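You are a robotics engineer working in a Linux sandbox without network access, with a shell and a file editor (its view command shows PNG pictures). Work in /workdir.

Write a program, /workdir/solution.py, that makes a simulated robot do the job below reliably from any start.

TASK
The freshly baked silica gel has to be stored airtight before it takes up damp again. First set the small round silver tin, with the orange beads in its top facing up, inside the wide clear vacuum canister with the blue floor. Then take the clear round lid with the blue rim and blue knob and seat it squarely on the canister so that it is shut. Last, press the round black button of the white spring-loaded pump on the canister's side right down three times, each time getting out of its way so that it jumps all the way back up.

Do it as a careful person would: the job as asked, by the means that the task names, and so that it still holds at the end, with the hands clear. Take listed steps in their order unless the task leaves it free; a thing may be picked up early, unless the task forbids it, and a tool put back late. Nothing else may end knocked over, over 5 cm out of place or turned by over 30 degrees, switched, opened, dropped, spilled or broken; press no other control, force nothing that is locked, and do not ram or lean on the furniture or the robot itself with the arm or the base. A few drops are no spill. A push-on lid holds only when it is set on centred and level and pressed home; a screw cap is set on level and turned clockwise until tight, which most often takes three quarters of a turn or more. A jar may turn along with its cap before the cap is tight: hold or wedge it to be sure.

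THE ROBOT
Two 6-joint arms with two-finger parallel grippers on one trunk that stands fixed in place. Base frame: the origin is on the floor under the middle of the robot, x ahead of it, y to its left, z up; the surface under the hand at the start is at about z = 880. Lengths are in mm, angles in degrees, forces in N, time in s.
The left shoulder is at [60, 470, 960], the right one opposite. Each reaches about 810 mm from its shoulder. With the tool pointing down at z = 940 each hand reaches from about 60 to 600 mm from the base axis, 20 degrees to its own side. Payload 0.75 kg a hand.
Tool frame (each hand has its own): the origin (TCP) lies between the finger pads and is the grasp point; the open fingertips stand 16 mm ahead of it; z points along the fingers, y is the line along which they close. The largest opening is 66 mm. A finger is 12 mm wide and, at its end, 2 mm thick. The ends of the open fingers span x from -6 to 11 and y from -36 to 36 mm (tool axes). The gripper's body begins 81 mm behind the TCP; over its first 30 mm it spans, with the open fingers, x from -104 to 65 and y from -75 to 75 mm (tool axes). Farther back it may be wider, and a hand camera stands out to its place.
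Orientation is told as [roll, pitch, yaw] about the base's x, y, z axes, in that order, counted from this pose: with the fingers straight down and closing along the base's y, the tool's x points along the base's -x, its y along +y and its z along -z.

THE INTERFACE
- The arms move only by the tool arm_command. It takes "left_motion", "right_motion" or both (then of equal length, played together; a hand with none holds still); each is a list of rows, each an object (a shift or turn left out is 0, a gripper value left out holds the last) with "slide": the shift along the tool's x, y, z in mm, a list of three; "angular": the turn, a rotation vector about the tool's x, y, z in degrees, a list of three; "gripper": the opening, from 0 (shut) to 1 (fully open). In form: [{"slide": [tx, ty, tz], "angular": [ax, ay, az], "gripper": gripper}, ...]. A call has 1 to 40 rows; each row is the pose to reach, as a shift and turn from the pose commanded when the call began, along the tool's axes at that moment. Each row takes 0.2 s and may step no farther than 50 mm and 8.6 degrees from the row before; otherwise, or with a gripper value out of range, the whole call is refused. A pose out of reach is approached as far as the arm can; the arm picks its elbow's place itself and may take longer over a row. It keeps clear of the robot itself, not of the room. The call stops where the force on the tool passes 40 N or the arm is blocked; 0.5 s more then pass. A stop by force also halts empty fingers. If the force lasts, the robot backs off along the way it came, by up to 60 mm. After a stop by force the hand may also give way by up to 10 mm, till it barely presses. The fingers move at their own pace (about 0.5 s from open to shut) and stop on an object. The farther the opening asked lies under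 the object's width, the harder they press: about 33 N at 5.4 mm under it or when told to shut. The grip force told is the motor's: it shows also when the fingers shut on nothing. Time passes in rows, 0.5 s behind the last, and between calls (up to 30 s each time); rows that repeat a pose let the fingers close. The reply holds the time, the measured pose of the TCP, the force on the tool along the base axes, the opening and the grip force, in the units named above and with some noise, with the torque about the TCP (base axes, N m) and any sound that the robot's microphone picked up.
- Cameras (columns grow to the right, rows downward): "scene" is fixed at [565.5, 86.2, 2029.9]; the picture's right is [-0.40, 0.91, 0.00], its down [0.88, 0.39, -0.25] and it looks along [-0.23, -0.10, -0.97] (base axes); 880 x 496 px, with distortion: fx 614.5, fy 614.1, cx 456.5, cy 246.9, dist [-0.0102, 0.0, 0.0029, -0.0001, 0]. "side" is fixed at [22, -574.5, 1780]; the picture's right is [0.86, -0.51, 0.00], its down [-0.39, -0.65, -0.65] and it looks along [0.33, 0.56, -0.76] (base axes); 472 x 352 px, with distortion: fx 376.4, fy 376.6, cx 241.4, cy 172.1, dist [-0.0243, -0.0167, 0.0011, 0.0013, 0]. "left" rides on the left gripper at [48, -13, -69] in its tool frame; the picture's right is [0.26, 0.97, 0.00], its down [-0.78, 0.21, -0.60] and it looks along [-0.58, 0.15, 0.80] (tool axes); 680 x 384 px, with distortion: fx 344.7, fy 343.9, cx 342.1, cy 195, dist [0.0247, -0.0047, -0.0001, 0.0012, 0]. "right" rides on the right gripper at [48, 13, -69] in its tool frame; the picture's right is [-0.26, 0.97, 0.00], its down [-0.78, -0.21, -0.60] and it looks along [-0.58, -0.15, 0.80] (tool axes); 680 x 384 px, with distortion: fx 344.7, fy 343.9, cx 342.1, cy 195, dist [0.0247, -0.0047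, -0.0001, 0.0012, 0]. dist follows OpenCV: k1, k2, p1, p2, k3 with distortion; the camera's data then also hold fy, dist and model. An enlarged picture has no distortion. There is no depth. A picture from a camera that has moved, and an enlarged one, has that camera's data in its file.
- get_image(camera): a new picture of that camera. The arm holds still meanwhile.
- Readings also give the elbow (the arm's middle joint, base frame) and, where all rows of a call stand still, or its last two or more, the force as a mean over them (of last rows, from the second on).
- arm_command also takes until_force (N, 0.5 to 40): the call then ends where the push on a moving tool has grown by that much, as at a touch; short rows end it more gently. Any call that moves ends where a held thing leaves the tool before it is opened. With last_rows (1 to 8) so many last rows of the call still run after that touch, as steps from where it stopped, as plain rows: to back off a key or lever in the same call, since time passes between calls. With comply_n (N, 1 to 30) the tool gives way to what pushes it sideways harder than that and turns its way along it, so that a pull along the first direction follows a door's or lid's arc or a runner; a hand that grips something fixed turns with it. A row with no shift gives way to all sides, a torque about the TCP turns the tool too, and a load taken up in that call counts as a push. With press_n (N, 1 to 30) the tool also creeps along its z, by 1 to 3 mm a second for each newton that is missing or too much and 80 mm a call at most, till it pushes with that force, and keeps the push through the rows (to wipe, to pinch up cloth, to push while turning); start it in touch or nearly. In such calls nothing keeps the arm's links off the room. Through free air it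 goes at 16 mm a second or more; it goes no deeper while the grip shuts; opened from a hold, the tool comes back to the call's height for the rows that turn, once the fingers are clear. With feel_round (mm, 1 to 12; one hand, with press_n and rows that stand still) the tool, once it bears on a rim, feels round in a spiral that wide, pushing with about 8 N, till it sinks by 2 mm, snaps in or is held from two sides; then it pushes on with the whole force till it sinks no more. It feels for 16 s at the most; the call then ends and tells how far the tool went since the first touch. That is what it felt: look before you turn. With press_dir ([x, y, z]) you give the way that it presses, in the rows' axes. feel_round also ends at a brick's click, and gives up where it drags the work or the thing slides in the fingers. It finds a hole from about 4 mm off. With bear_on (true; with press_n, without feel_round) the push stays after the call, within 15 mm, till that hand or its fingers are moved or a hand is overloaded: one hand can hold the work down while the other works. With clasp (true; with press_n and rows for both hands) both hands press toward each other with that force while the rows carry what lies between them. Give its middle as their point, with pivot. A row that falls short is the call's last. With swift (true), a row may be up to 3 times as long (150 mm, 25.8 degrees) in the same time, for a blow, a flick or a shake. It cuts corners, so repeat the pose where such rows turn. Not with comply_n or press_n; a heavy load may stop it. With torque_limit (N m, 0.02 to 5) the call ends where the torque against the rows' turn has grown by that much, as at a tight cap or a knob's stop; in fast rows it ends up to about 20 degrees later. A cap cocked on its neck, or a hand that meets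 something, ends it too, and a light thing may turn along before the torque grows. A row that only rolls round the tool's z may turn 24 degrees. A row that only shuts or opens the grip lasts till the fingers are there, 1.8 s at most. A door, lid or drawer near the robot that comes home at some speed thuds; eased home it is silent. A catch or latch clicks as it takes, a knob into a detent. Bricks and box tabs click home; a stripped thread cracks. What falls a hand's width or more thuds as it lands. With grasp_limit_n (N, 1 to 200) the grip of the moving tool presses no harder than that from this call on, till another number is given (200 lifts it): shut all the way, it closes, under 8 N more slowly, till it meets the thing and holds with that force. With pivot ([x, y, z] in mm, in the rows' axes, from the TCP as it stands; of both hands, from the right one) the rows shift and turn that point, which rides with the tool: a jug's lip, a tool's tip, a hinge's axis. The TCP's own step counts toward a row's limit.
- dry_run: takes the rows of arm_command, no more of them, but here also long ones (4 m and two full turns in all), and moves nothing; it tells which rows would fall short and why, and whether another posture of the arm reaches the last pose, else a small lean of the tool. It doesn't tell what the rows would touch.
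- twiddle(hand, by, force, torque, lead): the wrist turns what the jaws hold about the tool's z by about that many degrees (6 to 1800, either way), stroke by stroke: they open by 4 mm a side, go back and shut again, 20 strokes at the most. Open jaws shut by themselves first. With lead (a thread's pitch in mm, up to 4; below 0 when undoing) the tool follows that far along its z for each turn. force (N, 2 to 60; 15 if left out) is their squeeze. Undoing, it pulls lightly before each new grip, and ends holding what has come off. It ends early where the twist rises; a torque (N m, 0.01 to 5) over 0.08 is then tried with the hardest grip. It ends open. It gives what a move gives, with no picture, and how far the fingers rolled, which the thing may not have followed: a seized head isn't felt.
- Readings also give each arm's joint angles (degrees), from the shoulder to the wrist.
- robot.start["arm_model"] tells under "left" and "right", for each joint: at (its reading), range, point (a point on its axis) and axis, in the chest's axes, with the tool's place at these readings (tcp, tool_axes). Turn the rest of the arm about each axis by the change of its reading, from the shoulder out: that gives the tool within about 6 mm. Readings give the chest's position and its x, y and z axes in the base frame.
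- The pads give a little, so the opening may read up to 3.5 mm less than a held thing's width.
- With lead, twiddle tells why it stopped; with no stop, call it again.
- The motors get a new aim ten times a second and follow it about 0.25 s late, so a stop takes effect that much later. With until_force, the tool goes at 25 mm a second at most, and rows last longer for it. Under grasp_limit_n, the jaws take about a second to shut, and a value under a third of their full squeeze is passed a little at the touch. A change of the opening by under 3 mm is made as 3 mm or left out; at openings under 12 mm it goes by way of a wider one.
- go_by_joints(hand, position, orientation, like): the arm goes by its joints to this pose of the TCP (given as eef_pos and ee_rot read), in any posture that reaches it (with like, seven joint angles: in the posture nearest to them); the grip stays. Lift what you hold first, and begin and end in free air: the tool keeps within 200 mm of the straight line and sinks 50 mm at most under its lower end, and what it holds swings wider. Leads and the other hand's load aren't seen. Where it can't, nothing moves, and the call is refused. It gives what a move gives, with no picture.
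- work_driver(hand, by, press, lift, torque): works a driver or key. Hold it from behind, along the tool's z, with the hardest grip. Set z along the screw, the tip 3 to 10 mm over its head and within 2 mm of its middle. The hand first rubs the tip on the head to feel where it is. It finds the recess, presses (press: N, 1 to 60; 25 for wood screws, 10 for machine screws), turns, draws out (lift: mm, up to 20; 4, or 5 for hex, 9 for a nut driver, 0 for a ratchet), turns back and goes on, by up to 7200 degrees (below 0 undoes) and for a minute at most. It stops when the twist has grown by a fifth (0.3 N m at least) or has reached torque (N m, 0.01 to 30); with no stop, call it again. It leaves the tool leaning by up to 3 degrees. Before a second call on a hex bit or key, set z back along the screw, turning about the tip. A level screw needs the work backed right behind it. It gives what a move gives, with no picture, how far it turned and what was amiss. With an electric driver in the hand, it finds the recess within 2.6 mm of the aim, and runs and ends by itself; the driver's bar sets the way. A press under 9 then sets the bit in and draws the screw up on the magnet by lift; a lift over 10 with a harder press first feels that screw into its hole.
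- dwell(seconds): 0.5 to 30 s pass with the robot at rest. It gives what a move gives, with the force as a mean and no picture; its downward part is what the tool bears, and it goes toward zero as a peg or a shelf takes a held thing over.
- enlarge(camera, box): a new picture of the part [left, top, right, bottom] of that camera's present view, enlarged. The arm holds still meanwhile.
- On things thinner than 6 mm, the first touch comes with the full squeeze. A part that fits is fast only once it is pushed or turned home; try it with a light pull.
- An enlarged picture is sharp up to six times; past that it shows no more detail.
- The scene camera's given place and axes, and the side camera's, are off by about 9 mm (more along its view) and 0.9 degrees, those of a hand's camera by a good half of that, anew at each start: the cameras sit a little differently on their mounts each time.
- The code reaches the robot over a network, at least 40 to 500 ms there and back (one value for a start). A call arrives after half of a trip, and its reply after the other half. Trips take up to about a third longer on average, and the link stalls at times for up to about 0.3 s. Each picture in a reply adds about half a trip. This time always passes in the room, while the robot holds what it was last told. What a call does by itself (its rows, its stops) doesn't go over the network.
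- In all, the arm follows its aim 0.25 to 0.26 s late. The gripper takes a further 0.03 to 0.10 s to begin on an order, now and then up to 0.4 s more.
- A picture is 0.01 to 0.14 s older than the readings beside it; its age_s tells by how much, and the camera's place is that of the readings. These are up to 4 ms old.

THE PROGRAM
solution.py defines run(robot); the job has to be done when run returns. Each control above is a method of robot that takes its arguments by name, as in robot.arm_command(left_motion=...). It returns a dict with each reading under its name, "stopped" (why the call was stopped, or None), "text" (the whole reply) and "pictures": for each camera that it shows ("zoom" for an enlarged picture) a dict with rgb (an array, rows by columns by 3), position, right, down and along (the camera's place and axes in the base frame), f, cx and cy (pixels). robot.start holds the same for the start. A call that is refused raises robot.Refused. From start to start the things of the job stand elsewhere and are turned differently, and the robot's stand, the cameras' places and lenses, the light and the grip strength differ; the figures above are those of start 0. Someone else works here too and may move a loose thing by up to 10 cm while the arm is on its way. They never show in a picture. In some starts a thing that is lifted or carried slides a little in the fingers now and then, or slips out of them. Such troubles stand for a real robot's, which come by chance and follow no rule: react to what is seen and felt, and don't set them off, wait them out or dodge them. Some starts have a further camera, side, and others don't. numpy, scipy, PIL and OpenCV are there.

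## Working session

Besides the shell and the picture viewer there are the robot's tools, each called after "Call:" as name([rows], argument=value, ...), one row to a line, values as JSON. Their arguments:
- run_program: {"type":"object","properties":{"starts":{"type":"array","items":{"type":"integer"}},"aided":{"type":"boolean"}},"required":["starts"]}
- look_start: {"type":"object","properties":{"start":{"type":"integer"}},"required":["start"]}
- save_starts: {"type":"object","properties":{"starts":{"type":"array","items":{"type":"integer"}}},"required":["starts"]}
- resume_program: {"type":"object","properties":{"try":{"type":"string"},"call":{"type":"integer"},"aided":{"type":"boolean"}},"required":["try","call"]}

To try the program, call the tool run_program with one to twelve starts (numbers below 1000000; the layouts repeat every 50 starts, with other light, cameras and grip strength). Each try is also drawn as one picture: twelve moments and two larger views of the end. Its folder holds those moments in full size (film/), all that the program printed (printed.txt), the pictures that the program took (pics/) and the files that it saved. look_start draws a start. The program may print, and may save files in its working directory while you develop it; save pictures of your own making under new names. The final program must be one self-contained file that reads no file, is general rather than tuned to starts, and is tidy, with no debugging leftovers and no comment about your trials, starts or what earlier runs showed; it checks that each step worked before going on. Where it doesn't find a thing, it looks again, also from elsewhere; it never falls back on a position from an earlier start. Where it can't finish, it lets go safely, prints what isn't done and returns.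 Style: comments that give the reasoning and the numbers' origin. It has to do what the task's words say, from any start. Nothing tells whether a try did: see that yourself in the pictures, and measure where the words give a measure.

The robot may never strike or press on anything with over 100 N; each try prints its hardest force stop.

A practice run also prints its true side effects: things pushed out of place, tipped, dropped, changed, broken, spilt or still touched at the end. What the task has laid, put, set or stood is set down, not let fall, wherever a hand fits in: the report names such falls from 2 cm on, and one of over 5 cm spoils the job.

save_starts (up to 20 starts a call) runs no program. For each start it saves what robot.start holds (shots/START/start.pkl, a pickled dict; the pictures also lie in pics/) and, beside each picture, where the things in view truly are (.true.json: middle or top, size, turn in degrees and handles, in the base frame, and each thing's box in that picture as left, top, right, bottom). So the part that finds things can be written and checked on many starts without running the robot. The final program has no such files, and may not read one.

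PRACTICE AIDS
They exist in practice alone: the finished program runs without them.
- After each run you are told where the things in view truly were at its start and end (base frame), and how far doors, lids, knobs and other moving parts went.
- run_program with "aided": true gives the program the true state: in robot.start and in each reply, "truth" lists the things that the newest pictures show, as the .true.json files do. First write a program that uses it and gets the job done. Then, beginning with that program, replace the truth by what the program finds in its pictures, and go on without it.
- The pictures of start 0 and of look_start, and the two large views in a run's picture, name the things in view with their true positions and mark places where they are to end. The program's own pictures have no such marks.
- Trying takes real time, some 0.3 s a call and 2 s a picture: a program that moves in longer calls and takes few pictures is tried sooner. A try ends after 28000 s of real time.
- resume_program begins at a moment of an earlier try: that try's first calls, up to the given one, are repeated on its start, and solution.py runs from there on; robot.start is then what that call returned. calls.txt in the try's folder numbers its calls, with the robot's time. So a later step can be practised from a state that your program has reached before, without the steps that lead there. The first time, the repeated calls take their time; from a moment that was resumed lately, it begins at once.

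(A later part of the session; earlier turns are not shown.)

```bash
cd /workdir && cat src/b.py src/dbg.py src/exphead.py mk.sh
```

```text
# ---------------------------------------------------------------------------------------------------- the arms

DOWN = np.diag([-1.0, 1.0, -1.0])  # the tool's axes at roll = pitch = yaw = 0
JOINTS = [0, 1, 3, 4, 5, 6]  # of the seven that are told, the third never moves
WRIST = np.array([0.0, 0.0, -200.0])  # in the tool's axes, from the arm model
REACH = 597.0  # shoulder to wrist: the links give 606, and a straight elbow can't be steered
OPEN = 66.0
TRAVEL = TABLE + 205  # a TCP this high takes the fingers, and what they hold, over the pump


def tool_axes(azimuth, tilt):
    """Fingers pointing down but for a tilt towards azimuth, and closing level; the hand camera is underneath."""
    return Rotation.from_euler('ZY', [azimuth, -tilt], degrees=True).as_matrix() @ DOWN


def finger_edges(width):
    """Points on the outline of both fingers as the hand camera sees it, and the outline's direction (tool axes).
    The corners are measured in that camera's pictures at several openings."""
    corners = np.array([[13.87, 14.82, -14], [7.69, 2.22, 16], [7.69, -0.08, 16], [-2.06, -0.08, 16],
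                        [-16.44, 3.9, -24]])
    points, directions = [], []
    for side in (1, -1):
        c = (corners + [0, width / 2, 0]) * [1, side, 1]
        for a, b, t in ((c[0], c[1], np.linspace(0.2, 0.95, 16)), (c[2], c[3], np.linspace(0.25, 0.8, 8)),
                        (c[3], c[4], np.linspace(0.05, 0.8, 16))):
            points.append(a + t[:, None] * (b - a))
            directions.append(np.tile(side * (b - a) / norm(b - a), (len(t), 1)))
    return np.concatenate(points), np.concatenate(directions)


def hand_points():
    """Points all over the open hand, in the tool's axes, from boxes (x, y, z ranges) that are mirrored in y."""
    boxes = [((-10, 14), (44, 44), (0, 0)), ((-17, 22), (55, 55), (-20, -20)), ((-26, 31), (63, 63), (-60, -40)),
             ((-22, 22), (0, 78), (-74, -74)), ((-37, 31), (0, 78), (-100, -100)),  # fingers, and their rail
             ((44, 65), (24, 24), (-90, -69)), ((65, 65), (0, 0), (-90, -69)),  # the camera underneath
             ((-118, -40), (22, 22), (-115, -95)), ((-30, 30), (30, 30), (-170, -130))]  # bracket on top, motor
    half = np.array([p for box in boxes
                     for p in product(*(np.linspace(a, b, int(np.ceil((b - a) / 22)) + 1) for a, b in box))])
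    return np.unique(np.concatenate([half, half * [1, -1, 1]]), axis=0)


HAND = hand_points()


def clearance(points, canister):
    """How far points are from the canister's wall, its pump and the blue block under the pump."""
    x, y, z = np.moveaxis(apply(inv(canister), points), -1, 0)

    def beyond(*sides):
        return np.sqrt(sum(np.maximum(side, 0) ** 2 for side in sides))

    wall = beyond(np.abs(np.hypot(x, y) - 122.7) - 2.7, z - RIM)
    pump = beyond(np.hypot(x - BUTTON.at[0], y - BUTTON.at[1]) - 20, z - BUTTON.z1)
    block = beyond(np.abs(x) - 76, np.abs(y + 150) - 24, z - VALVE.z1)
    return np.minimum(np.minimum(wall, pump), block)


class Arm:
    """One arm, moved in straight lines to poses of its own readings."""

    def __init__(self, robot, side):
        self.robot, self.side, sign = robot, side, 1 if side == 'left' else -1
        model, chest = robot.start['arm_model'][side], np.array(robot.start['chest position'])
        self.zero, self.pivots = np.array(model['at'])[JOINTS], np.array(model['point'])[JOINTS] + chest
        self.axes = np.array(model['axis'])[JOINTS]
        self.axes /= norm(self.axes, axis=1)[:, None]
        self.tool = pose(model['tcp'] + chest, Rotation.from_matrix(np.array(model['tool_axes']).T).as_matrix())
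        self.shoulder = self.pivots[1]
        self.sign, self.snapped = sign, False
        self.read(robot.start)
        self.goal = self.command = self.T
        self.lag, self.sag = np.zeros(6), np.zeros(6)
        # The hand camera in the tool's axes, as the interface gives it; calibrate corrects it.
        axes = [[0.256 * sign, -0.776, -0.577], [0.967, 0.205 * sign, 0.153 * sign], [0, -0.597, 0.803]]
        self.mount = pose([47.7, -12.7 * sign, -68.6], Rotation.from_matrix(axes).as_matrix())
        self.calibrated = False
        self.held = None  # the pose, in the tool's axes, of what the hand holds
        self.rise = 0.0  # by how much the readings are too high, as found at the last grasp

    def forward(self, q):
        """The tool's pose at joint angles q, and the Jacobian."""
        T, axes, pivots = np.eye(4), [], []
        for axis, pivot, R in zip(self.axes, self.pivots, turn(self.axes * (q - self.zero)[:, None])):
            axes.append(T[:3, :3] @ axis)
            pivots.append(apply(T, pivot))
            T = T @ pose(pivot - R @ pivot, R)
        T = T @ self.tool
        return T, np.vstack([np.cross(axes, T[:3, 3] - pivots).T, np.transpose(axes)])

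    def joints(self, goal, q):
        """The joint angles near q that bring the tool to goal; damped, since the wrist may be nearly straight."""
        weight = np.repeat([1, 200], 3)  # a turn counts by what it moves 200 mm away
        for _ in range(20):
            T, J = self.forward(q)
            error, J = weight * between(T, goal) * np.repeat([1, np.pi / 180], 3), weight[:, None] * J
            if norm(error) < 0.02:
                break
            q = q + np.clip(np.degrees(np.linalg.solve(J.T @ J + 9 * np.eye(6), J.T @ error)), -10, 10)
            q[2] = max(q[2], 10)  # the elbow stays bent the way it is
        return q

    def azimuth(self, point):
        return np.degrees(np.arctan2(point[1] - self.shoulder[1], point[0] - self.shoulder[0]))

    def pull_in(self, points, R, reach=REACH):
        """The level shift towards the shoulder that brings TCPs at these points, with axes R, within reach."""
        wrist = points + R @ WRIST - self.shoulder
        level = wrist * [1, 1, 0]
        out = norm(level, axis=-1, keepdims=True)
        return -level / out * np.maximum(out - np.sqrt(reach ** 2 - wrist[..., 2:] ** 2), 0)

    def reachable(self, T):
        return shifted(T, self.pull_in(T[:3, 3], T[:3, :3]))

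    def raised(self, T):
        return self.reachable(shifted(T, max(TRAVEL - T[2, 3], 0) * UP))

    def tilt_to_reach(self, point, least, most, reach=REACH):
        """The least outward tilt with which the TCP gets to point: a tilted hand adds to the arm's length."""
        return next((tilt for tilt in range(least, most)
                     if not self.pull_in(point, tool_axes(self.azimuth(point), tilt), reach).any()), most)

    def carrying(self, spot):
        """The pose that has the held thing level at spot, with the fingers pointing away from the shoulder."""
        ahead = self.held[2, :3]
        R = turn((self.azimuth(spot) - np.degrees(np.arctan2(ahead[1], ahead[0]))) * UP)
        return pose(spot + self.rise * UP, R) @ inv(self.held)

    def room(self, points, R, canister):
        """How far hand and forearm keep from the canister with the TCP at each point. The forearm is taken as level,
        which is its lowest, and 40 mm in radius."""
        wrist = points + R @ WRIST
        back = (self.shoulder - wrist) * [1, 1, 0]
        back /= norm(back, axis=-1, keepdims=True)
        forearm = wrist[..., None, :] + np.arange(0, 200, 30)[:, None] * back[..., None, :]
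        return np.minimum(clearance(points[..., None, :] + HAND @ R.T, canister).min(-1),
                          clearance(forearm, canister).min(-1) - 40)

    def read(self, reply):
        def told(name):
            return np.array(reply[f'{self.side}_{name}'])

        self.T = pose(told('eef_pos'), Rotation.from_euler('xyz', told('ee_rot'), degrees=True).as_matrix() @ DOWN)
        self.q = self.joints(self.T, told('joint angles')[JOINTS])
        self.width, self.force = float(told('width')), told('wrist_force')
        heard = reply.get('heard') or ''  # the lid snaps as it goes home, and pops as it comes off
        self.snapped = 'pop' not in heard and (self.snapped or 'snap' in heard)

    def slack(self, q):
        """How far friction keeps each joint behind its command; the shoulder's grows with its load, so with reach."""
        wrist = apply(self.forward(q)[0], WRIST)
        return np.array([0.15, 0.45 + 0.0014 * norm((wrist - self.shoulder)[:2]), 0.45, 0.1, 0.2, 0.1])

    def send(self, commands, width=None):
        """Play the commanded poses as rows. Tells whether they ran to their end."""
        rows = [inv(self.command) @ T for T in commands]
        rows = [{'slide': T[:3, 3].tolist(), 'angular': rotvec(T[:3, :3]).tolist()} for T in rows]
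        if width is not None:
            rows[0]['gripper'] = width / OPEN
        reply = self.robot.arm_command(**{f'{self.side}_motion': rows})
        self.read(reply)
        note(self, reply, commands[-1])  # DEBUG
        self.command = commands[-1]
        if reply['stopped']:
            self.goal = self.command = self.T  # a stop sets the command to the reading
        if self.held is not None and self.width < 20:
            self.held = None
            raise Trouble(f'what the {self.side} hand held has slipped out')
        return not reply['stopped']

    def aim(self, goal, step, start=None):
        """Send the tool to goal by step mm a row, each joint commanded ahead by its slack in the way it turns.
        The line begins where the tool is, or at start, so as to keep up a push."""
        if norm(apply(goal, WRIST) - self.shoulder) > REACH + 6:
            raise Trouble(f"the {self.side} hand can't reach {goal[:3, 3].round()}")
        start = self.T if start is None else start
        way, self.goal = between(start, goal), goal
        count = int(np.clip(np.ceil(max(norm(way[:3]) / step, norm(way[3:]) / 5)), 1, 26))
        q, commands = self.joints(start, self.q), [self.command]
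        for k in range(1, count + 1):
            before, q = q, self.joints(nudge(start, way * k / count), q)
            slack = self.slack(q)
            self.lag = np.clip(self.lag + (q - before) * slack / 0.04, -slack, slack)
            last = commands[-1]
            jump = between(last, nudge(self.forward(q + self.lag)[0], self.sag))
            parts = int(max(norm(jump[:3]) / 48, norm(jump[3:]) / 8)) + 1  # a row may take 50 mm and 8.6 degrees
            commands += [nudge(last, jump * (i + 1) / parts) for i in range(parts)]
        return self.send(commands[1:] + commands[-1:])

    def move(self, goal, step=25):
        """Go to goal through free air. What it falls short by is the arm's sag, and is allowed for from then on.
        A stretched arm reads its joints' friction as up to 40 N, so a single stop doesn't prove an obstacle."""
        whole = self.aim(goal, step) or self.aim(goal, step / 2)
        short = between(self.T, goal)
        if not whole or norm(short[:3]) > 30:
            raise Trouble(f'the {self.side} hand was stopped on its way')
        self.sag = np.clip(self.sag + short, *np.outer([-1, 1], np.repeat([35, 5], 3)))

    def travel(self, goal, step=35):
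        """Go to goal by way of a height that is above everything near the work."""
        if self.T[2, 3] < TRAVEL - 15:
            self.move(self.raised(self.T), 20)
        if goal[2, 3] < TRAVEL - 15:
            self.move(self.raised(goal), step)
        self.move(self.reachable(goal), min(step, 20) if goal[2, 3] < TRAVEL - 15 else step)

    def park(self):
        """Out of the scene camera's way: open and by the shoulder, or with its load over its end of the bench."""
        if self.held is not None:
            goal = self.carrying(np.array([430, 450 * self.sign, TRAVEL - 30]))
        else:
            goal = pose(self.shoulder + [230, 5 * self.sign, 200], DOWN)
            if self.width < OPEN - 3:
                self.grip(OPEN)
        if norm(between(self.T, goal)) > 30:
            self.travel(goal)

    def touch_down(self, T):
        """Set the held thing down where T should have it. The arm gives way by about 2 mm a newton, so it stands
        firmly, and softly, once the tool stays 10 mm above its aim."""
        start = self.T
        for lower in (14, 24, 34):
            goal = shifted(T, -lower * UP)
            whole, start = self.aim(goal, 6, start), goal
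            if not whole or self.T[2, 3] > T[2, 3] + 18:
                raise Trouble(f'something is in the way under the {self.side} hand')
            if self.T[2, 3] > goal[2, 3] + 10:
                return
        raise Trouble(f'the {self.side} hand finds nothing to set down on')

    def push(self, touch, travel):
        """Push straight down from the pose touch, harder step by step, and yield the depth after each; the steps
        are small near the travel that is expected. What resists holds the soft arm back, so the aim is led on by
        what the tool fell short, sideways too. It ends short of the robot's own stop at 40 N."""
        lead, depth = between(self.T, self.goal) * [0, 0, 1, 0, 0, 0], touch[2, 3] - self.T[2, 3]
        for _ in range(16):
            goal = shifted(touch, -(max(depth, 0) + np.clip(travel + 3 - depth, 7, 20)) * UP)
            if self.force[2] > 36 or not self.aim(nudge(goal, lead), 10, self.goal):
                return
            lead += between(self.T, goal)
            depth = touch[2, 3] - self.T[2, 3]
            yield depth

    def grip(self, width):
        self.send([self.command] * 4, width)  # the fingers take 0.5 s and may begin 0.5 s late

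    def take(self, thing, width, height):
        """Shut the fingers on the thing at this pose, which is this wide and truly lies at this height."""
        self.grip(0)
        if abs(self.width - width) > 5:
            raise Trouble(f"the {self.side} hand didn't get its thing by the middle")
        self.held, self.rise = inv(self.T) @ thing, thing[2, 3] - height

    def let_go(self):
        self.aim(self.T, 10)  # ease off, so that the hand doesn't sink when it opens
        self.held = None
        self.grip(OPEN)

    def look(self):
        view = View(picture(self.robot.get_image(camera=self.side))[self.side])
        view.T = self.T @ self.mount
        return view

    def calibrate(self):
        """The camera may sit 1 cm from where it is said to; the outline of the open fingers shows where."""
        if self.calibrated:
            return
        view, (points, directions) = self.look(), finger_edges(self.width)

        def seen(x, points=points):
            view.T = nudge(self.mount, x)
            return view.project(points)

        x = np.zeros(6)
        out = (seen(x, points + directions) - seen(x))[:, ::-1] * [-1, 1]
        out /= norm(out, axis=1)[:, None]
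        shifts = np.mgrid[-15:16:1.5, -12:13:1.5, -15:16:3].reshape(3, -1).T
        uv = seen(x, points - shifts[:, None])
        contrast = view.sample('dark', uv - 4 * out) - view.sample('dark', uv + 4 * out)
        x[:3] = shifts[np.nansum(contrast, axis=1).argmax()]
        for reach in (8, 5, 3, 2):
            hit, fall = view.edge('dark', seen(x), out, reach)

            def misses(x):
                return ((seen(x) - hit) * out).sum(1)[fall > 0.08]

            x = refine(misses, x, np.repeat([10.0, 1.0], 3), reach / 3)
        log(self.side, 'mount', x, np.sum(np.abs(misses(x)) < 1) / len(points))  # DEBUG
        if np.sum(np.abs(misses(x)) < 1) > 0.6 * len(points):
            self.mount, self.calibrated = nudge(self.mount, x), True


import pickle
SHOWN = {}
np.set_printoptions(precision=1, suppress=True, linewidth=200)
TRUTH, JLOG, _LOG, _N, QUIET = {}, [], [], [0], []
def log(*a):
    if not _LOG: _LOG.append(open('log.txt', 'w'))
    _LOG[0].write(' '.join(str(round(x, 2)) if isinstance(x, float) else np.array2string(x, precision=2 if np.abs(x).max(initial=0) < 1.01 else 1) if isinstance(x, np.ndarray) else str(x) for x in a) + '\n'); _LOG[0].flush()
def picture(reply):
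    for t in reply.get('truth', []): TRUTH[t['name']] = t
    if reply.get('heard'): log('PICTURE HEARD', reply['heard'])
    return reply['pictures']
def show(view, T, drums, shares):
    if QUIET:
        SHOWN[id(T)] = (view, T, drums, shares); return
    SHOWN.clear()
    name = {TIN_TOP: 'tin', RING: 'lid', WALL: 'can', PLATE: 'plate', BUTTON: 'pump'}.get(drums[0], 'button')
    im = view.rgb[..., ::-1].copy()
    for d in drums:
        for u in outline(view, T, d)[1]:
            if np.abs(u).max() < 5000: cv2.circle(im, (int(u[0] * 8), int(u[1] * 8)), 6, (0, 0, 255), -1, cv2.LINE_AA, 3)
    _N[0] += 1
    cv2.imwrite(f'fit_{_N[0]:03d}_{name}.jpg', im)
    pickle.dump((cv2.imencode('.png', view.rgb)[1], view.f, view.c, view.T, T, dict(TRUTH)), open(f'fit_{_N[0]:03d}_{name}.pkl', 'wb'))
    t = TRUTH.get({'tin': 'silica gel tin', 'lid': 'canister lid', 'button': 'vacuum pump'}.get(name, 'vacuum canister inside'), {})
    log(f'  fit{_N[0]}', name, 'S' if view.T[2, 3] > 1600 else 'H', T[:3, 3], rotvec(T[:3, :3]), shares, 'true', *[t[k] for k in ('centre', 'top', 'tilt', 'now') if k in t])
def note(arm, reply, command):
    g = getattr(arm, 'goal', arm.T); e = between(g, arm.T)
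    snd = 'HEARD ' + str(reply['heard']) if reply.get('heard') else ''
    log(' ', arm.side[0], g[:3, 3].round().astype(int), 'err', e[:3].round(1), e[3:].round(1), 'sag', arm.sag[:3].round().astype(int), 'F', np.round(reply[arm.side + '_wrist_force']).astype(int), 'w', arm.width, (reply['stopped'] or '')[:70], snd)
    JLOG.append((arm.side, arm.q, arm.joints(command, arm.q), arm.lag, arm.held is not None, reply['stopped'], arm.forward(arm.q)[1], np.r_[reply[arm.side + '_wrist_force'], reply[arm.side + '_ft_torque']], arm.sag.copy())); pickle.dump(JLOG, open('jlog.pkl', 'wb'))
def final(robot, job):
    if 'side' in robot.start['pictures']:
        u = View(robot.start['pictures']['side']).project(apply(job.canister, [0, -90, 50]))
        try:
            r = picture(robot.enlarge(camera='side', box=[max(0, int(u[0]) - 70), max(0, int(u[1]) - 52), int(u[0]) + 70, int(u[1]) + 52]))
            cv2.imwrite('end.jpg', r['zoom']['rgb'][..., ::-1])
        except Exception as e: log('no end picture', e)
    log('END', *[TRUTH.get(n, {}).get(k) for n, k in (('silica gel tin', 'centre'), ('silica gel tin', 'tilt'), ('vacuum canister inside', 'top'), ('canister lid', 'centre'), ('canister lid', 'tilt'))])

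def resumed(robot, n):
    s = pickle.load(open(f'/workdir/shots/{n}/start.pkl', 'rb'))
    for k in ('arm_model', 'chest position', 'pictures'):
        if not robot.start.get(k): robot.start[k] = s[k]
    return Job(robot)
def tell(robot, cam='scene'):
    r = robot.get_image(camera=cam); picture(r)
    log('   lid', TRUTH['canister lid']['centre'], TRUTH['canister lid'].get('tilt'), 'can', TRUTH['vacuum canister inside']['top'])
cat src/a.py src/b.py src/c.py src/dbg.py > solution.py; python3 -c "import ast;ast.parse(open('solution.py').read())"
```

```bash
cd /workdir && cat src/a.py; diff old/src_v2/c.py src/c.py
```

```text
"""Put the silica gel tin into the vacuum canister, seat the lid and work the pump three times.

The scene camera finds the things, but only to 3 cm, and the arms' readings are off by up to 1 cm. So every grasp
and the pump are homed in on with the hand's own camera, and the lid is centred by measuring it and the canister in
one picture, where the camera's error cancels. The right hand takes the tin and the pump, the left hand the lid.
Lengths are in mm, angles in degrees, poses are 4 x 4 matrices.
"""
from collections import namedtuple
from itertools import chain, product

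import cv2
import numpy as np
from scipy.spatial.transform import Rotation

inv, norm = np.linalg.inv, np.linalg.norm
UP = np.array([0.0, 0.0, 1.0])
TABLE = 880.0


class Trouble(Exception):
    """Something is not as expected; the step is begun again with a fresh look."""


# ---------------------------------------------------------------------------------------------------- poses

def turn(degrees):
    return Rotation.from_rotvec(degrees, degrees=True).as_matrix()


def rotvec(R):
    return Rotation.from_matrix(R).as_rotvec(degrees=True)


def pose(p, R=np.eye(3)):
    T = np.eye(4)
    T[:3, :3], T[:3, 3] = R, p
    return T


def apply(T, points):
    return np.asarray(points, float) @ T[:3, :3].T + T[:3, 3]


def shifted(T, by):
    return pose(T[:3, 3] + by, T[:3, :3])


def nudge(T, by):
    """T shifted by by[:3] and turned about its own origin by by[3:], in base axes."""
    return pose(T[:3, 3] + by[:3], turn(by[3:]) @ T[:3, :3])


def between(A, B):
    """The nudge that takes pose A to pose B."""
    return np.r_[B[:3, 3] - A[:3, 3], rotvec(B[:3, :3] @ A[:3, :3].T)]


def flattened(T):
    """T without its height and tilt."""
    return pose(T[:3, 3] * [1, 1, 0], turn(rotvec(T[:3, :3]) * UP))


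def heading(azimuth):
    return turn(azimuth * UP)[:, 0]


def circle(n):
    a = np.arange(n) * 2 * np.pi / n
    return np.stack([np.cos(a), np.sin(a), 0 * a], axis=1)


# ---------------------------------------------------------------------------------------------------- the things

# A drum is an upright cylinder on a thing: its radius (below 0 for a hole), bottom, top and axis in the thing's
# frame, whose origin is under its middle; how many points are taken round it; and the picture map that falls at its
# outline, by how much at least and from what value at least. The sizes are the things' own, measured in enlarged
# pictures from several sides.
Drum = namedtuple('Drum', 'r z0 z1 at n map fall least')
FLOOR, RIM, STROKE = 6, 85, 45  # the canister's floor and rim over its foot, and the pump's travel
TIN_TOP = Drum(32.7, 18.5, 18.5, (0, 0), 72, 'blue', 0.025, -1)  # its side mirrors the bench and shows no edge
RING = Drum(126, 0, 6.8, (0, 0), 120, 'blue', 0.04, 0.15)
KNOB = Drum(19.2, 26.6, 37, (0, 0), 36, 'blue', 0.04, -1)
WALL = Drum(125.4, 0, RIM, (0, 0), 120, 'blue', 0.012, -1)  # clear, but it takes some of the wood's yellow
PLATE = Drum(125, 0, FLOOR, (0, 0), 60, 'blue', 0.04, 0.1)
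BUTTON = Drum(18.7, 136.7, 147, (-50, -150), 36, 'dark', 0.06, -1)
VALVE = Drum(11, 42, 46, (55, -150), 24, 'red', 0.1, -1)
TIN = [TIN_TOP, TIN_TOP._replace(map='red', fall=0.06)]  # grey before wood, and grey before the blue parts
RING_EDGES = [RING, RING._replace(r=-117.4, z0=RING.z1)]
LID, PUMP, CANISTER = [*RING_EDGES, KNOB], [BUTTON, VALVE], [WALL, PLATE, BUTTON, VALVE]
BUTTON_ALONE = [BUTTON._replace(at=(0, 0), z0=BUTTON.z0 - BUTTON.z1, z1=0)]  # origin in the middle of its top


# ---------------------------------------------------------------------------------------------------- seeing

class View:
    """One picture, free of distortion, with its camera's pose T and the maps that things are found in."""

    def __init__(self, picture):
        rgb, self.f, self.c = picture['rgb'], picture['f'], np.array([picture['cx'], picture['cy']])
        if 'dist' in picture:
            given, wanted = (np.array([[self.f, 0, self.c[0]], [0, fy, self.c[1]], [0, 0, 1]])
                             for fy in (picture['fy'], self.f))
            grid = cv2.initUndistortRectifyMap(given, np.array(picture['dist'], float), None, wanted,
                                               rgb.shape[1::-1], cv2.CV_32FC1)
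            rgb = cv2.remap(rgb, *grid, cv2.INTER_CUBIC, borderMode=cv2.BORDER_REPLICATE)
        self.rgb = rgb  # DEBUG
        self.size = np.array(rgb.shape[1::-1])
        axes = np.array([picture['right'], picture['down'], picture['along']]).T
        self.T = pose(picture['position'], Rotation.from_matrix(axes).as_matrix())
        r, g, b = cv2.split(cv2.GaussianBlur(rgb.astype(np.float32), (0, 0), 0.7))
        # As a ratio, 'blue' hardly depends on the light: -0.2 on wood, 0 on grey, 0.35 on the blue parts.
        blue, dark = (b - r) / (b + r + 60), 1 - np.maximum(np.maximum(r, g), b) / 255
        self.maps = {'blue': blue, 'red': -blue, 'dark': dark, 'robot': np.float32((dark > 0.75) & (blue < 0.1))}

    def project(self, points):
        q = apply(inv(self.T), points)
        return self.c + self.f * q[..., :2] / np.maximum(q[..., 2:], 1)

    def pixels_per_mm(self, point):
        return self.f / norm(point - self.T[:3, 3])

    def sample(self, name, uv):
        """The map's values at pixels uv (rows x columns x 2); NaN outside the picture."""
        uv = uv.astype(np.float32)
        return cv2.remap(self.maps[name], uv[..., 0], uv[..., 1], cv2.INTER_LINEAR,
                         borderMode=cv2.BORDER_CONSTANT, borderValue=np.nan)

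    def rings(self, name, spots, radius, height, n=24, R=np.eye(3)):
        """The map on a ring over each spot, level unless R gives its axes there."""
        ring = (radius * circle(n) + height * UP) @ np.swapaxes(R, -1, -2)
        return self.sample(name, self.project(spots[:, None] + ring))

    def edge(self, name, uv, out, reach):
        """Where the map falls most steeply within reach pixels of uv along out, and by how much."""
        t = np.arange(-reach - 1.5, reach + 1.6, 0.5)
        values = self.sample(name, uv[:, None] + t[:, None] * out[:, None])
        fall = np.nan_to_num(values[:, :-4] - values[:, 4:], nan=-9)
        k, i = fall[:, 1:-1].argmax(1) + 1, np.arange(len(uv))
        a, b, c = fall[i, k - 1], fall[i, k], fall[i, k + 1]
        peak = (b >= a) & (b >= c) & (np.minimum(a, c) > -9)
        offset = t[k + 2] + peak * 0.25 * (a - c) / np.minimum(a - 2 * b + c, -1e-6)  # top of the parabola
        return uv + offset[:, None] * out, np.where(peak, b, 0)


def outline(view, T, drum):
    """The drum's silhouette in the view: its points in the thing's frame, their pixels and outward normals."""
    eye, out = apply(inv(T), view.T[:3, 3]), circle(drum.n)
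    points = drum.r * out + [*drum.at, 0]
    points[:, 2] = np.where(((eye - points) * out).sum(1) > 0, drum.z0, drum.z1)  # the near side ends at its foot
    uv = view.project(apply(T, points))
    normal = (view.project(apply(T, points + np.cross(UP, out))) - uv)[:, ::-1] * [-1, 1]
    return points, uv, normal / (norm(normal, axis=1)[:, None] + 1e-9)


def refine(misses, x, sigma, scale):
    """Gauss-Newton on misses(x), in pixels, that hardly heeds those beyond scale; sigma ties x to zero."""
    for _ in range(5):
        r = misses(x)
        J = np.stack([(misses(x + d) - r) / 0.01 for d in 0.01 * np.eye(len(x))], axis=1)
        w = 1 / (1 + (r / scale) ** 2) ** 2 / max(scale, 1) ** 2
        x = x - np.linalg.solve(J.T @ (J * w[:, None]) + np.diag(sigma ** -2.0), J.T @ (w * r) + x / sigma ** 2)
    return x


def fit(view, drums, guess, level, height, tilt, yaw=1.0, reach=8.0):
    """Lay a thing's outlines on the edges that lie within reach mm of them. level, height, tilt and yaw tell how
    unsure the guess is. Gives the pose and, for each drum, the share of its outline that was found."""
    x, sigma = np.zeros(6), np.array([level, level, height, tilt, tilt, yaw], float)
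    for share in (1, 0.7, 0.45, 0.25, 0.12, 0.1):
        T, found = nudge(guess, x), []
        pixels = max(2.0, share * reach * view.pixels_per_mm(T[:3, 3]))
        for k, drum in enumerate(drums):
            points, uv, out = outline(view, T, drum)
            hit, fall = view.edge(drum.map, uv, out, pixels)
            good = (fall > drum.fall) & (view.sample(drum.map, (hit - 2 * out)[None])[0] > drum.least)
            if drum.map != 'dark':
                good &= view.sample('robot', np.stack([hit - 3 * out, hit + 3 * out])).max(0) < 0.5
            found.append((np.full(good.sum(), k), points[good], hit[good], out[good]))
        owner, points, hit, out = map(np.concatenate, zip(*found))

        def misses(x):
            return ((view.project(apply(nudge(guess, x), points)) - hit) * out).sum(1)

        x = refine(misses, x, sigma, pixels / 2)
    close = owner[np.abs(misses(x)) < 1.2]
    T, shares = nudge(guess, x), np.bincount(close, minlength=len(drums)) / [drum.n for drum in drums]
    show(view, T, drums, shares)  # DEBUG
    return T, shares


def share_of(contrast, full):
    """How much of each ring shows a contrast, from 0 to 1; what lies outside the picture counts a little."""
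    return np.nan_to_num(np.clip(contrast / full, 0, 1), nan=0.2).mean(1)


def tin_score(view, spots):
    """A bright grey ring with orange in it and another colour round it; gears are black and pulleys plain there."""
    ring = view.rings('blue', spots, 27.5, 19, 16)
    grey = np.clip(1.5 - np.abs(ring) / 0.1, 0, 1) * (view.rings('dark', spots, 27.5, 19, 16) < 0.7)
    beads = sum(view.rings('blue', spots, r, 21, 16) for r in (4, 9, 14)) / 3
    around = view.rings('blue', spots, 39, 19, 16)
    return share_of(grey * (ring - beads), 0.06) * share_of(np.abs(ring - around), 0.06)


def resting(spots, canister):
    """Place and axes of a lid that has come to lie with its middle over each spot: level on the bench or on the
    rim, or leaning with one edge on the bench and its underside on the rim (with its other edge on the wall, if
    it is too far off for that)."""
    away = (spots - canister[:3, 3]) * [1, 1, 0]
    apart = norm(away, axis=1) + 1e-6
    gap, slope = apart - WALL.r, 0.5
    for _ in range(5):
        slope = np.arctan2(RIM, np.abs(gap) + RING.r * np.cos(slope))
    slope = np.minimum(slope, np.arccos(np.clip(gap / RING.r, 0, 1))) * (gap > 0)
    height = np.where(gap > 0, RING.r * np.sin(slope), RIM)
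    return spots + np.outer(height, UP), turn(np.cross(UP, away) * (np.degrees(slope) / apart)[:, None])


def lid_score(view, spots, R):
    """A thin blue ring with a blue knob over its middle."""
    ring, inside, outside = (view.rings('blue', spots, r, 5, 40, R) for r in (121.5, 108, 135))
    knob = view.rings('blue', spots, 10, KNOB.z1, 8, R)
    return share_of(ring - np.maximum(inside, outside), 0.15) * (0.7 + 0.3 * share_of(knob, 0.1))


def valve_score(view, spots):
    """A red dot on blue: it marks the canister with its lid on or off."""
    inside, outside = (view.rings('blue', spots, r, VALVE.z1, 10) for r in (7, 16))
    return share_of(np.minimum(outside, -inside), 0.15)


def best_spot(view, score, middle, half, step):
    """The place level with middle, within half (x, y) of it, that scores best, and its score."""
    x, y = np.meshgrid(*(np.arange(-h, h + 0.1, step) for h in half))
    spots = np.stack([x.ravel(), y.ravel(), 0 * x.ravel()], axis=1) + middle
    scores = np.concatenate([score(view, part) for part in np.array_split(spots, len(spots) // 20000 + 1)])
    return spots[scores.argmax()], scores.max()


def round_the_valve(view, valve):
    """The canister's pose from the spot under its valve: the turn at which the blue block and the button show."""
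    turns = turn(np.arange(-180, 180.0)[:, None] * UP)

    def at(x, y):
        return valve + turns @ [x - VALVE.at[0], y - VALVE.at[1], 0]

    inside, outside = (view.rings('dark', at(*BUTTON.at), r, BUTTON.z1, 16) for r in (13, 25))
    score = (share_of(inside - outside, 0.3) + share_of(view.rings('blue', at(10, -150), 16, 40), 0.15)
             + share_of(view.rings('blue', at(0, 0), 80, FLOOR), 0.1))
    return pose(at(0, 0)[score.argmax()], turns[score.argmax()])


def slide_to_match(view, drums, guess, half):
    """The guess, shifted level by up to half to where its outlines have the most contrast."""
    shapes = [(drum, *outline(view, guess, drum._replace(n=24))) for drum in drums]
    pixels = 3.5 * view.pixels_per_mm(guess[:3, 3])

    def score(view, spots):
        total = 0
        for drum, points, _, out in shapes:
            uv = view.project(spots[:, None] + points @ guess[:3, :3].T)
            contrast = view.sample(drum.map, uv - pixels * out) - view.sample(drum.map, uv + pixels * out)
            total += share_of(contrast, 5 * drum.fall)
        return total

    return pose(best_spot(view, score, guess[:3, 3], (half, half), 2)[0], guess[:3, :3])


def best_of(fits):
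    QUIET.append(1)  # DEBUG
    fits = list(fits)  # DEBUG
    QUIET.pop()  # DEBUG
    show(*SHOWN[id(max(fits, key=lambda found: found[1].sum())[0])])  # DEBUG
    return max(fits, key=lambda found: found[1].sum())


def search_and_fit(view, drums, guess, half):
    """For a hand's first look. Its camera may be turned by 6 degrees from the reading, and a fit that begins so far
    off may settle on the wrong edges, so the best of several beginnings is taken."""
    eye = view.T[:3, 3]
    starts = (pose(eye, turn([x, y, 0])) @ shifted(guess, -eye) for x, y in product((-4, 0, 4), repeat=2))
    best, _ = best_of(fit(view, drums, slide_to_match(view, drums, T, half), 10, 10, 3, 3, reach=14) for T in starts)
    return fit(view, drums, best, 10, 10, 3, 3)


def follow(view, drums, guess):
    """For a hand's further looks. The reading's error changes with each move, at times by 15 mm, so the fit
    also begins where the outlines match best nearby; the lid's ring is left out of that, being mostly out of sight."""
    slid = slide_to_match(view, [drum for drum in drums if drum not in RING_EDGES], guess, 22)
    return best_of(fit(view, drums, T, 3, 3, 1, reach=5) for T in (guess, slid))


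def fit_open_canister(view, guess):
    """The rim and the foot of the clear wall show as several faint circles close together. Only at the right
    distance do all outlines fit at once, so distances 3 % to either side of the guess are tried."""
    sight = guess[:3, 3] - view.T[:3, 3]
    starts = (fit(view, PUMP, shifted(guess, k * sight), 10, 0.01, 0.01, 3)[0] for k in np.linspace(-0.03, 0.03, 9))
    return best_of(fit(view, CANISTER, T, 3, 4, 0.7, 1, reach=3) for T in starts)
8c8
< TIN_HEIGHT = 13  # of the fingertips' middle on the tin's side
---
> TIN_HEIGHT, TIN_PAST = 9, 3  # the fingertips' middle grips this high on the tin's side, and this far past its axis
17c17,19
<         self.strokes = 0
---
>         self.swing = 0  # how far from straight ahead the hands come at things
>         self.homes = {}  # where each hand's thing first lay
>         self.set_down, self.resets, self.strokes = False, 0, 0
66,69c68,69
<             T, found = fit(self.close_up, PUMP, guess, 10, 10 if is_open else 0.01, 0.01, 3)
<             if is_open:  # the faint wall comes last, lest it settle on a stronger edge close by
<                 T, found = fit(self.close_up, [PLATE, *PUMP], T, 5, 15, 0.7, 2, reach=5)
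<                 T, found = fit(self.close_up, CANISTER, T, 2, 1, 0.7, 1, reach=2)
---
>             T, found = (fit_open_canister(self.close_up, guess) if is_open else
>                         fit(self.close_up, PUMP, guess, 10, 0.01, 0.01, 3))
90c90
<         azimuth = arm.azimuth(middle)
---
>         azimuth = arm.azimuth(middle) + self.swing
115c115
<     def pick_tin(self, spot):
---
>     def pick_tin(self, spot, stations, arms, tilts):
117,130c117,135
<         side, 1 cm over the bench, and its round side lets it centre itself between them."""
<         arm = self.right
<         stations = [(85, 100), (55, 50), (50, 25), (48, 0), (25, 0), (0, 0)]  # behind the grasp, over it
< 
<         def at(tin, azimuth, back, up):
<             return tin @ pose((TIN_HEIGHT + up) * UP - back * heading(azimuth), tool_axes(azimuth, TIN_TILT)) @ TIN_GRIP
< 
<         def merit(swing):
<             poses = np.array([at(pose(spot), arm.azimuth(spot) + swing, *station) for station in stations])
<             return min(arm.room(poses[:, :3, 3], poses[0, :3, :3], self.canister).min(), 20) - 0.2 * abs(swing)
< 
<         azimuth = arm.azimuth(spot) + max(range(-60, 61, 5), key=merit)
<         log('swing', azimuth - arm.azimuth(spot), merit(azimuth - arm.azimuth(spot)))  # DEBUG
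<         arm.travel(at(pose(spot), azimuth, *stations[0]))
---
>         side, by way of stations (behind the grasp, over it), and its round side centres it between them. Of the
>         arms, tilts and sides to come from, those with most room are chosen. Gives the arm."""
>         def at(tin, back, up):
>             tips = (TIN_HEIGHT + up) * UP + (TIN_PAST - back) * heading(azimuth)
>             return tin @ pose(tips, tool_axes(azimuth, tilt)) @ TIN_GRIP
> 
>         choices = {}
>         for arm, swing, tilt in product(arms, range(-60, 61, 5), tilts):
>             azimuth = arm.azimuth(spot) + swing
>             poses = [at(pose(spot), *station) for station in stations]
>             R, points = poses[0][:3, :3], np.array([arm.raised(poses[0]), *poses])[:, :3, 3]
>             room = arm.room(np.linspace(points[:-1], points[1:], 4), R, self.canister).min()
>             if room > 3 and not arm.pull_in(points[1:], R).any():
>                 choices[arm, azimuth, tilt] = min(room, 20) - 0.2 * abs(swing - self.swing)
>         if not choices:
>             raise Trouble('no hand has room to take the tin')
>         arm, azimuth, tilt = max(choices, key=choices.get)
>         log(arm.side, 'swing', azimuth - arm.azimuth(spot), 'tilt', tilt, 'merit', max(choices.values()))  # DEBUG
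>         arm.travel(at(pose(spot), *stations[0]))
137c142
<             arm.move(at(tin, azimuth, *station), 12)
---
>             arm.move(at(tin, *station), 12)
139,140c144,147
<             tin, found = fit(view, TIN, tin, 3, 3, 1, reach=5)
<         arm.take(tin, 2 * TIN_TOP.r, TABLE)
---
>             tin, found = follow(view, TIN, tin)
>         self.set_down = False
>         arm.take(tin, 2 * TIN_TOP.r, spot[2])
>         return arm
144c151
<         the pump, with as little more tilt than at the grasp as the reach allows, and better with a bent elbow."""
---
>         the pump, with as little more tilt than at the grasp as the reach allows."""
148c155
<         for tilt, swing, reach in product(range(TIN_TILT, 60, 3), (-20, -10, 0, 10), (REACH - 17, REACH)):
---
>         for tilt, swing in product(range(TIN_TILT, 60, 3), (-20, -10, 0, 10)):
152c159
<             pull = arm.pull_in(ways + arm.rise * UP, R, reach)
---
>             pull = arm.pull_in(ways + arm.rise * UP, R)
154c161
<             merit = np.minimum(room, 25) - 0.4 * (tilt + reach) - 0.05 * (abs(swing) + norm(spots, axis=1))
---
>             merit = np.minimum(room, 25) - 0.4 * tilt - 0.05 * (abs(swing) + norm(spots, axis=1))
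158c165
<                 why = tilt, swing, reach, spots[merit.argmax()], room[merit.argmax()]  # DEBUG
---
>                 why = tilt, swing, spots[merit.argmax()], room[merit.argmax()]  # DEBUG
164c171
<     def leave_tin(self):
---
>     def leave_tin(self, arm):
167c174
<         arm = self.right
---
>         tin, ahead = pose((arm.T @ arm.held)[:3, 3]), np.cross(arm.T[:3, 1], UP)
169,170c176
<         tin, ahead = pose((arm.T @ inv(TIN_GRIP))[:3, 3] - TIN_HEIGHT * UP), arm.T[:3, 2] * [1, 1, 0]
<         low = shifted(arm.T, -7 * ahead / norm(ahead))
---
>         low = shifted(arm.T, -10 * ahead)
174c180,181
<             if fit(arm.look(), TIN, tin, 4, 4, 3)[1].sum() > 0.4:
---
>             view = arm.look()
>             if fit(view, TIN, slide_to_match(view, TIN, tin, 10), 4, 6, 3, reach=5)[1].sum() > 0.5:
176c183
<             arm.move(shifted(low, 3 * ahead), 12)
---
>             arm.move(shifted(low, 2 * ahead), 12)
178a186,198
>     def reset_tin(self, spot):
>         """A tin that has slipped into the canister is taken up by the hand that fits in, and set down properly."""
>         stations = [(28, 55), (24, 22), (23, 0), (0, 0)]  # the wall leaves less room behind it than the bench does
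>         arm = self.pick_tin(spot + FLOOR * UP, stations, (self.right, self.left), range(0, 51, 5))
>         low = arm.T
>         try:
>             arm.move(shifted(low, 15 * UP), 12)
>             arm.touch_down(low)
>             self.set_down = True
>         finally:
>             if arm.held is not None:
>                 self.leave_tin(arm)
> 
186a207,212
>                 if not self.set_down and self.resets < 3:
>                     self.resets += 1
>                     self.reset_tin(spot)
>                     return False
>                 if not self.set_down:
>                     print("The tin lies in the canister as it fell; it couldn't be set down anew.")
188c214,215
<             self.pick_tin(spot)
---
>             self.homes.setdefault(arm, spot)
>             self.pick_tin(spot, [(88, 104), (58, 54), (53, 27), (51, 0), (27, 0), (0, 0)], [arm], [TIN_TILT])
196c223,224
<             self.leave_tin()
---
>             self.set_down = True
>             self.leave_tin(arm)
221c249
<         azimuth = arm.azimuth(spot)
---
>         azimuth = arm.azimuth(spot) + self.swing
229c257
<             if found[2] < 0.35 or found.sum() < 0.9:
---
>             if found[2] < 0.35 or found.sum() < 0.6:
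234c262,263
<             lid, found = fit(arm.look(), LID, lid, 3, 3, 1, reach=6)
---
>             # At the grasp the fingers hide too much of the knob for a search.
>             lid, found = follow(arm.look(), LID, lid) if up else fit(arm.look(), LID, lid, 3, 3, 1, reach=5)
283c312
<             if arm.snapped and norm(self.off_seat(lid)) < 8:
---
>             if arm.snapped and norm(self.off_seat(lid)[:2]) < 8:
285a315
>             self.homes.setdefault(arm, lid[:3, 3])
302c332
<         azimuth, far = arm.azimuth(top[:3, 3]), top[:3, 3] + 45 * UP
---
>         azimuth, far = arm.azimuth(top[:3, 3]) + self.swing, top[:3, 3] + 45 * UP
310,311c340
<         def sight(view, *unsure, reach):
<             seen, found = fit(view, BUTTON_ALONE, top, *unsure, reach=reach)
---
>         def checked(seen, found):
318,319c347
<         top = slide_to_match(view, BUTTON_ALONE, top, 36)
<         top = sight(view, 10, 10, 2, reach=10)
---
>         top = checked(*fit(view, BUTTON_ALONE, slide_to_match(view, BUTTON_ALONE, top, 36), 10, 10, 2, reach=10))
322c350
<             top = sight(arm.look(), 3, 3, 1, reach=6)
---
>             top = checked(*follow(arm.look(), BUTTON_ALONE, top))
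326c354
<             top, depth = sight(arm.look(), 3, 3, 1, reach=6), 0
---
>             top, depth = checked(*follow(arm.look(), BUTTON_ALONE, top)), 0
336c364
<             top = sight(arm.look(), 3, 3, 1, reach=6)  # it is only found here if it has come all the way up
---
>             top = checked(*fit(arm.look(), BUTTON_ALONE, top, 3, 3, 1, reach=6))  # only found if it is up again
345c373
<                 away = (arm.home - self.canister[:3, 3]) * [1, 1, 0]
---
>                 away = (self.homes[arm] - self.canister[:3, 3]) * [1, 1, 0]
353c381
<         twice is given up."""
---
>         twice is given up, and what keeps failing is come at from other sides."""
355c383,384
<         for _ in range(9):
---
>         for swing in (0, 0, 15, -15) * 3:
>             self.swing = swing
```

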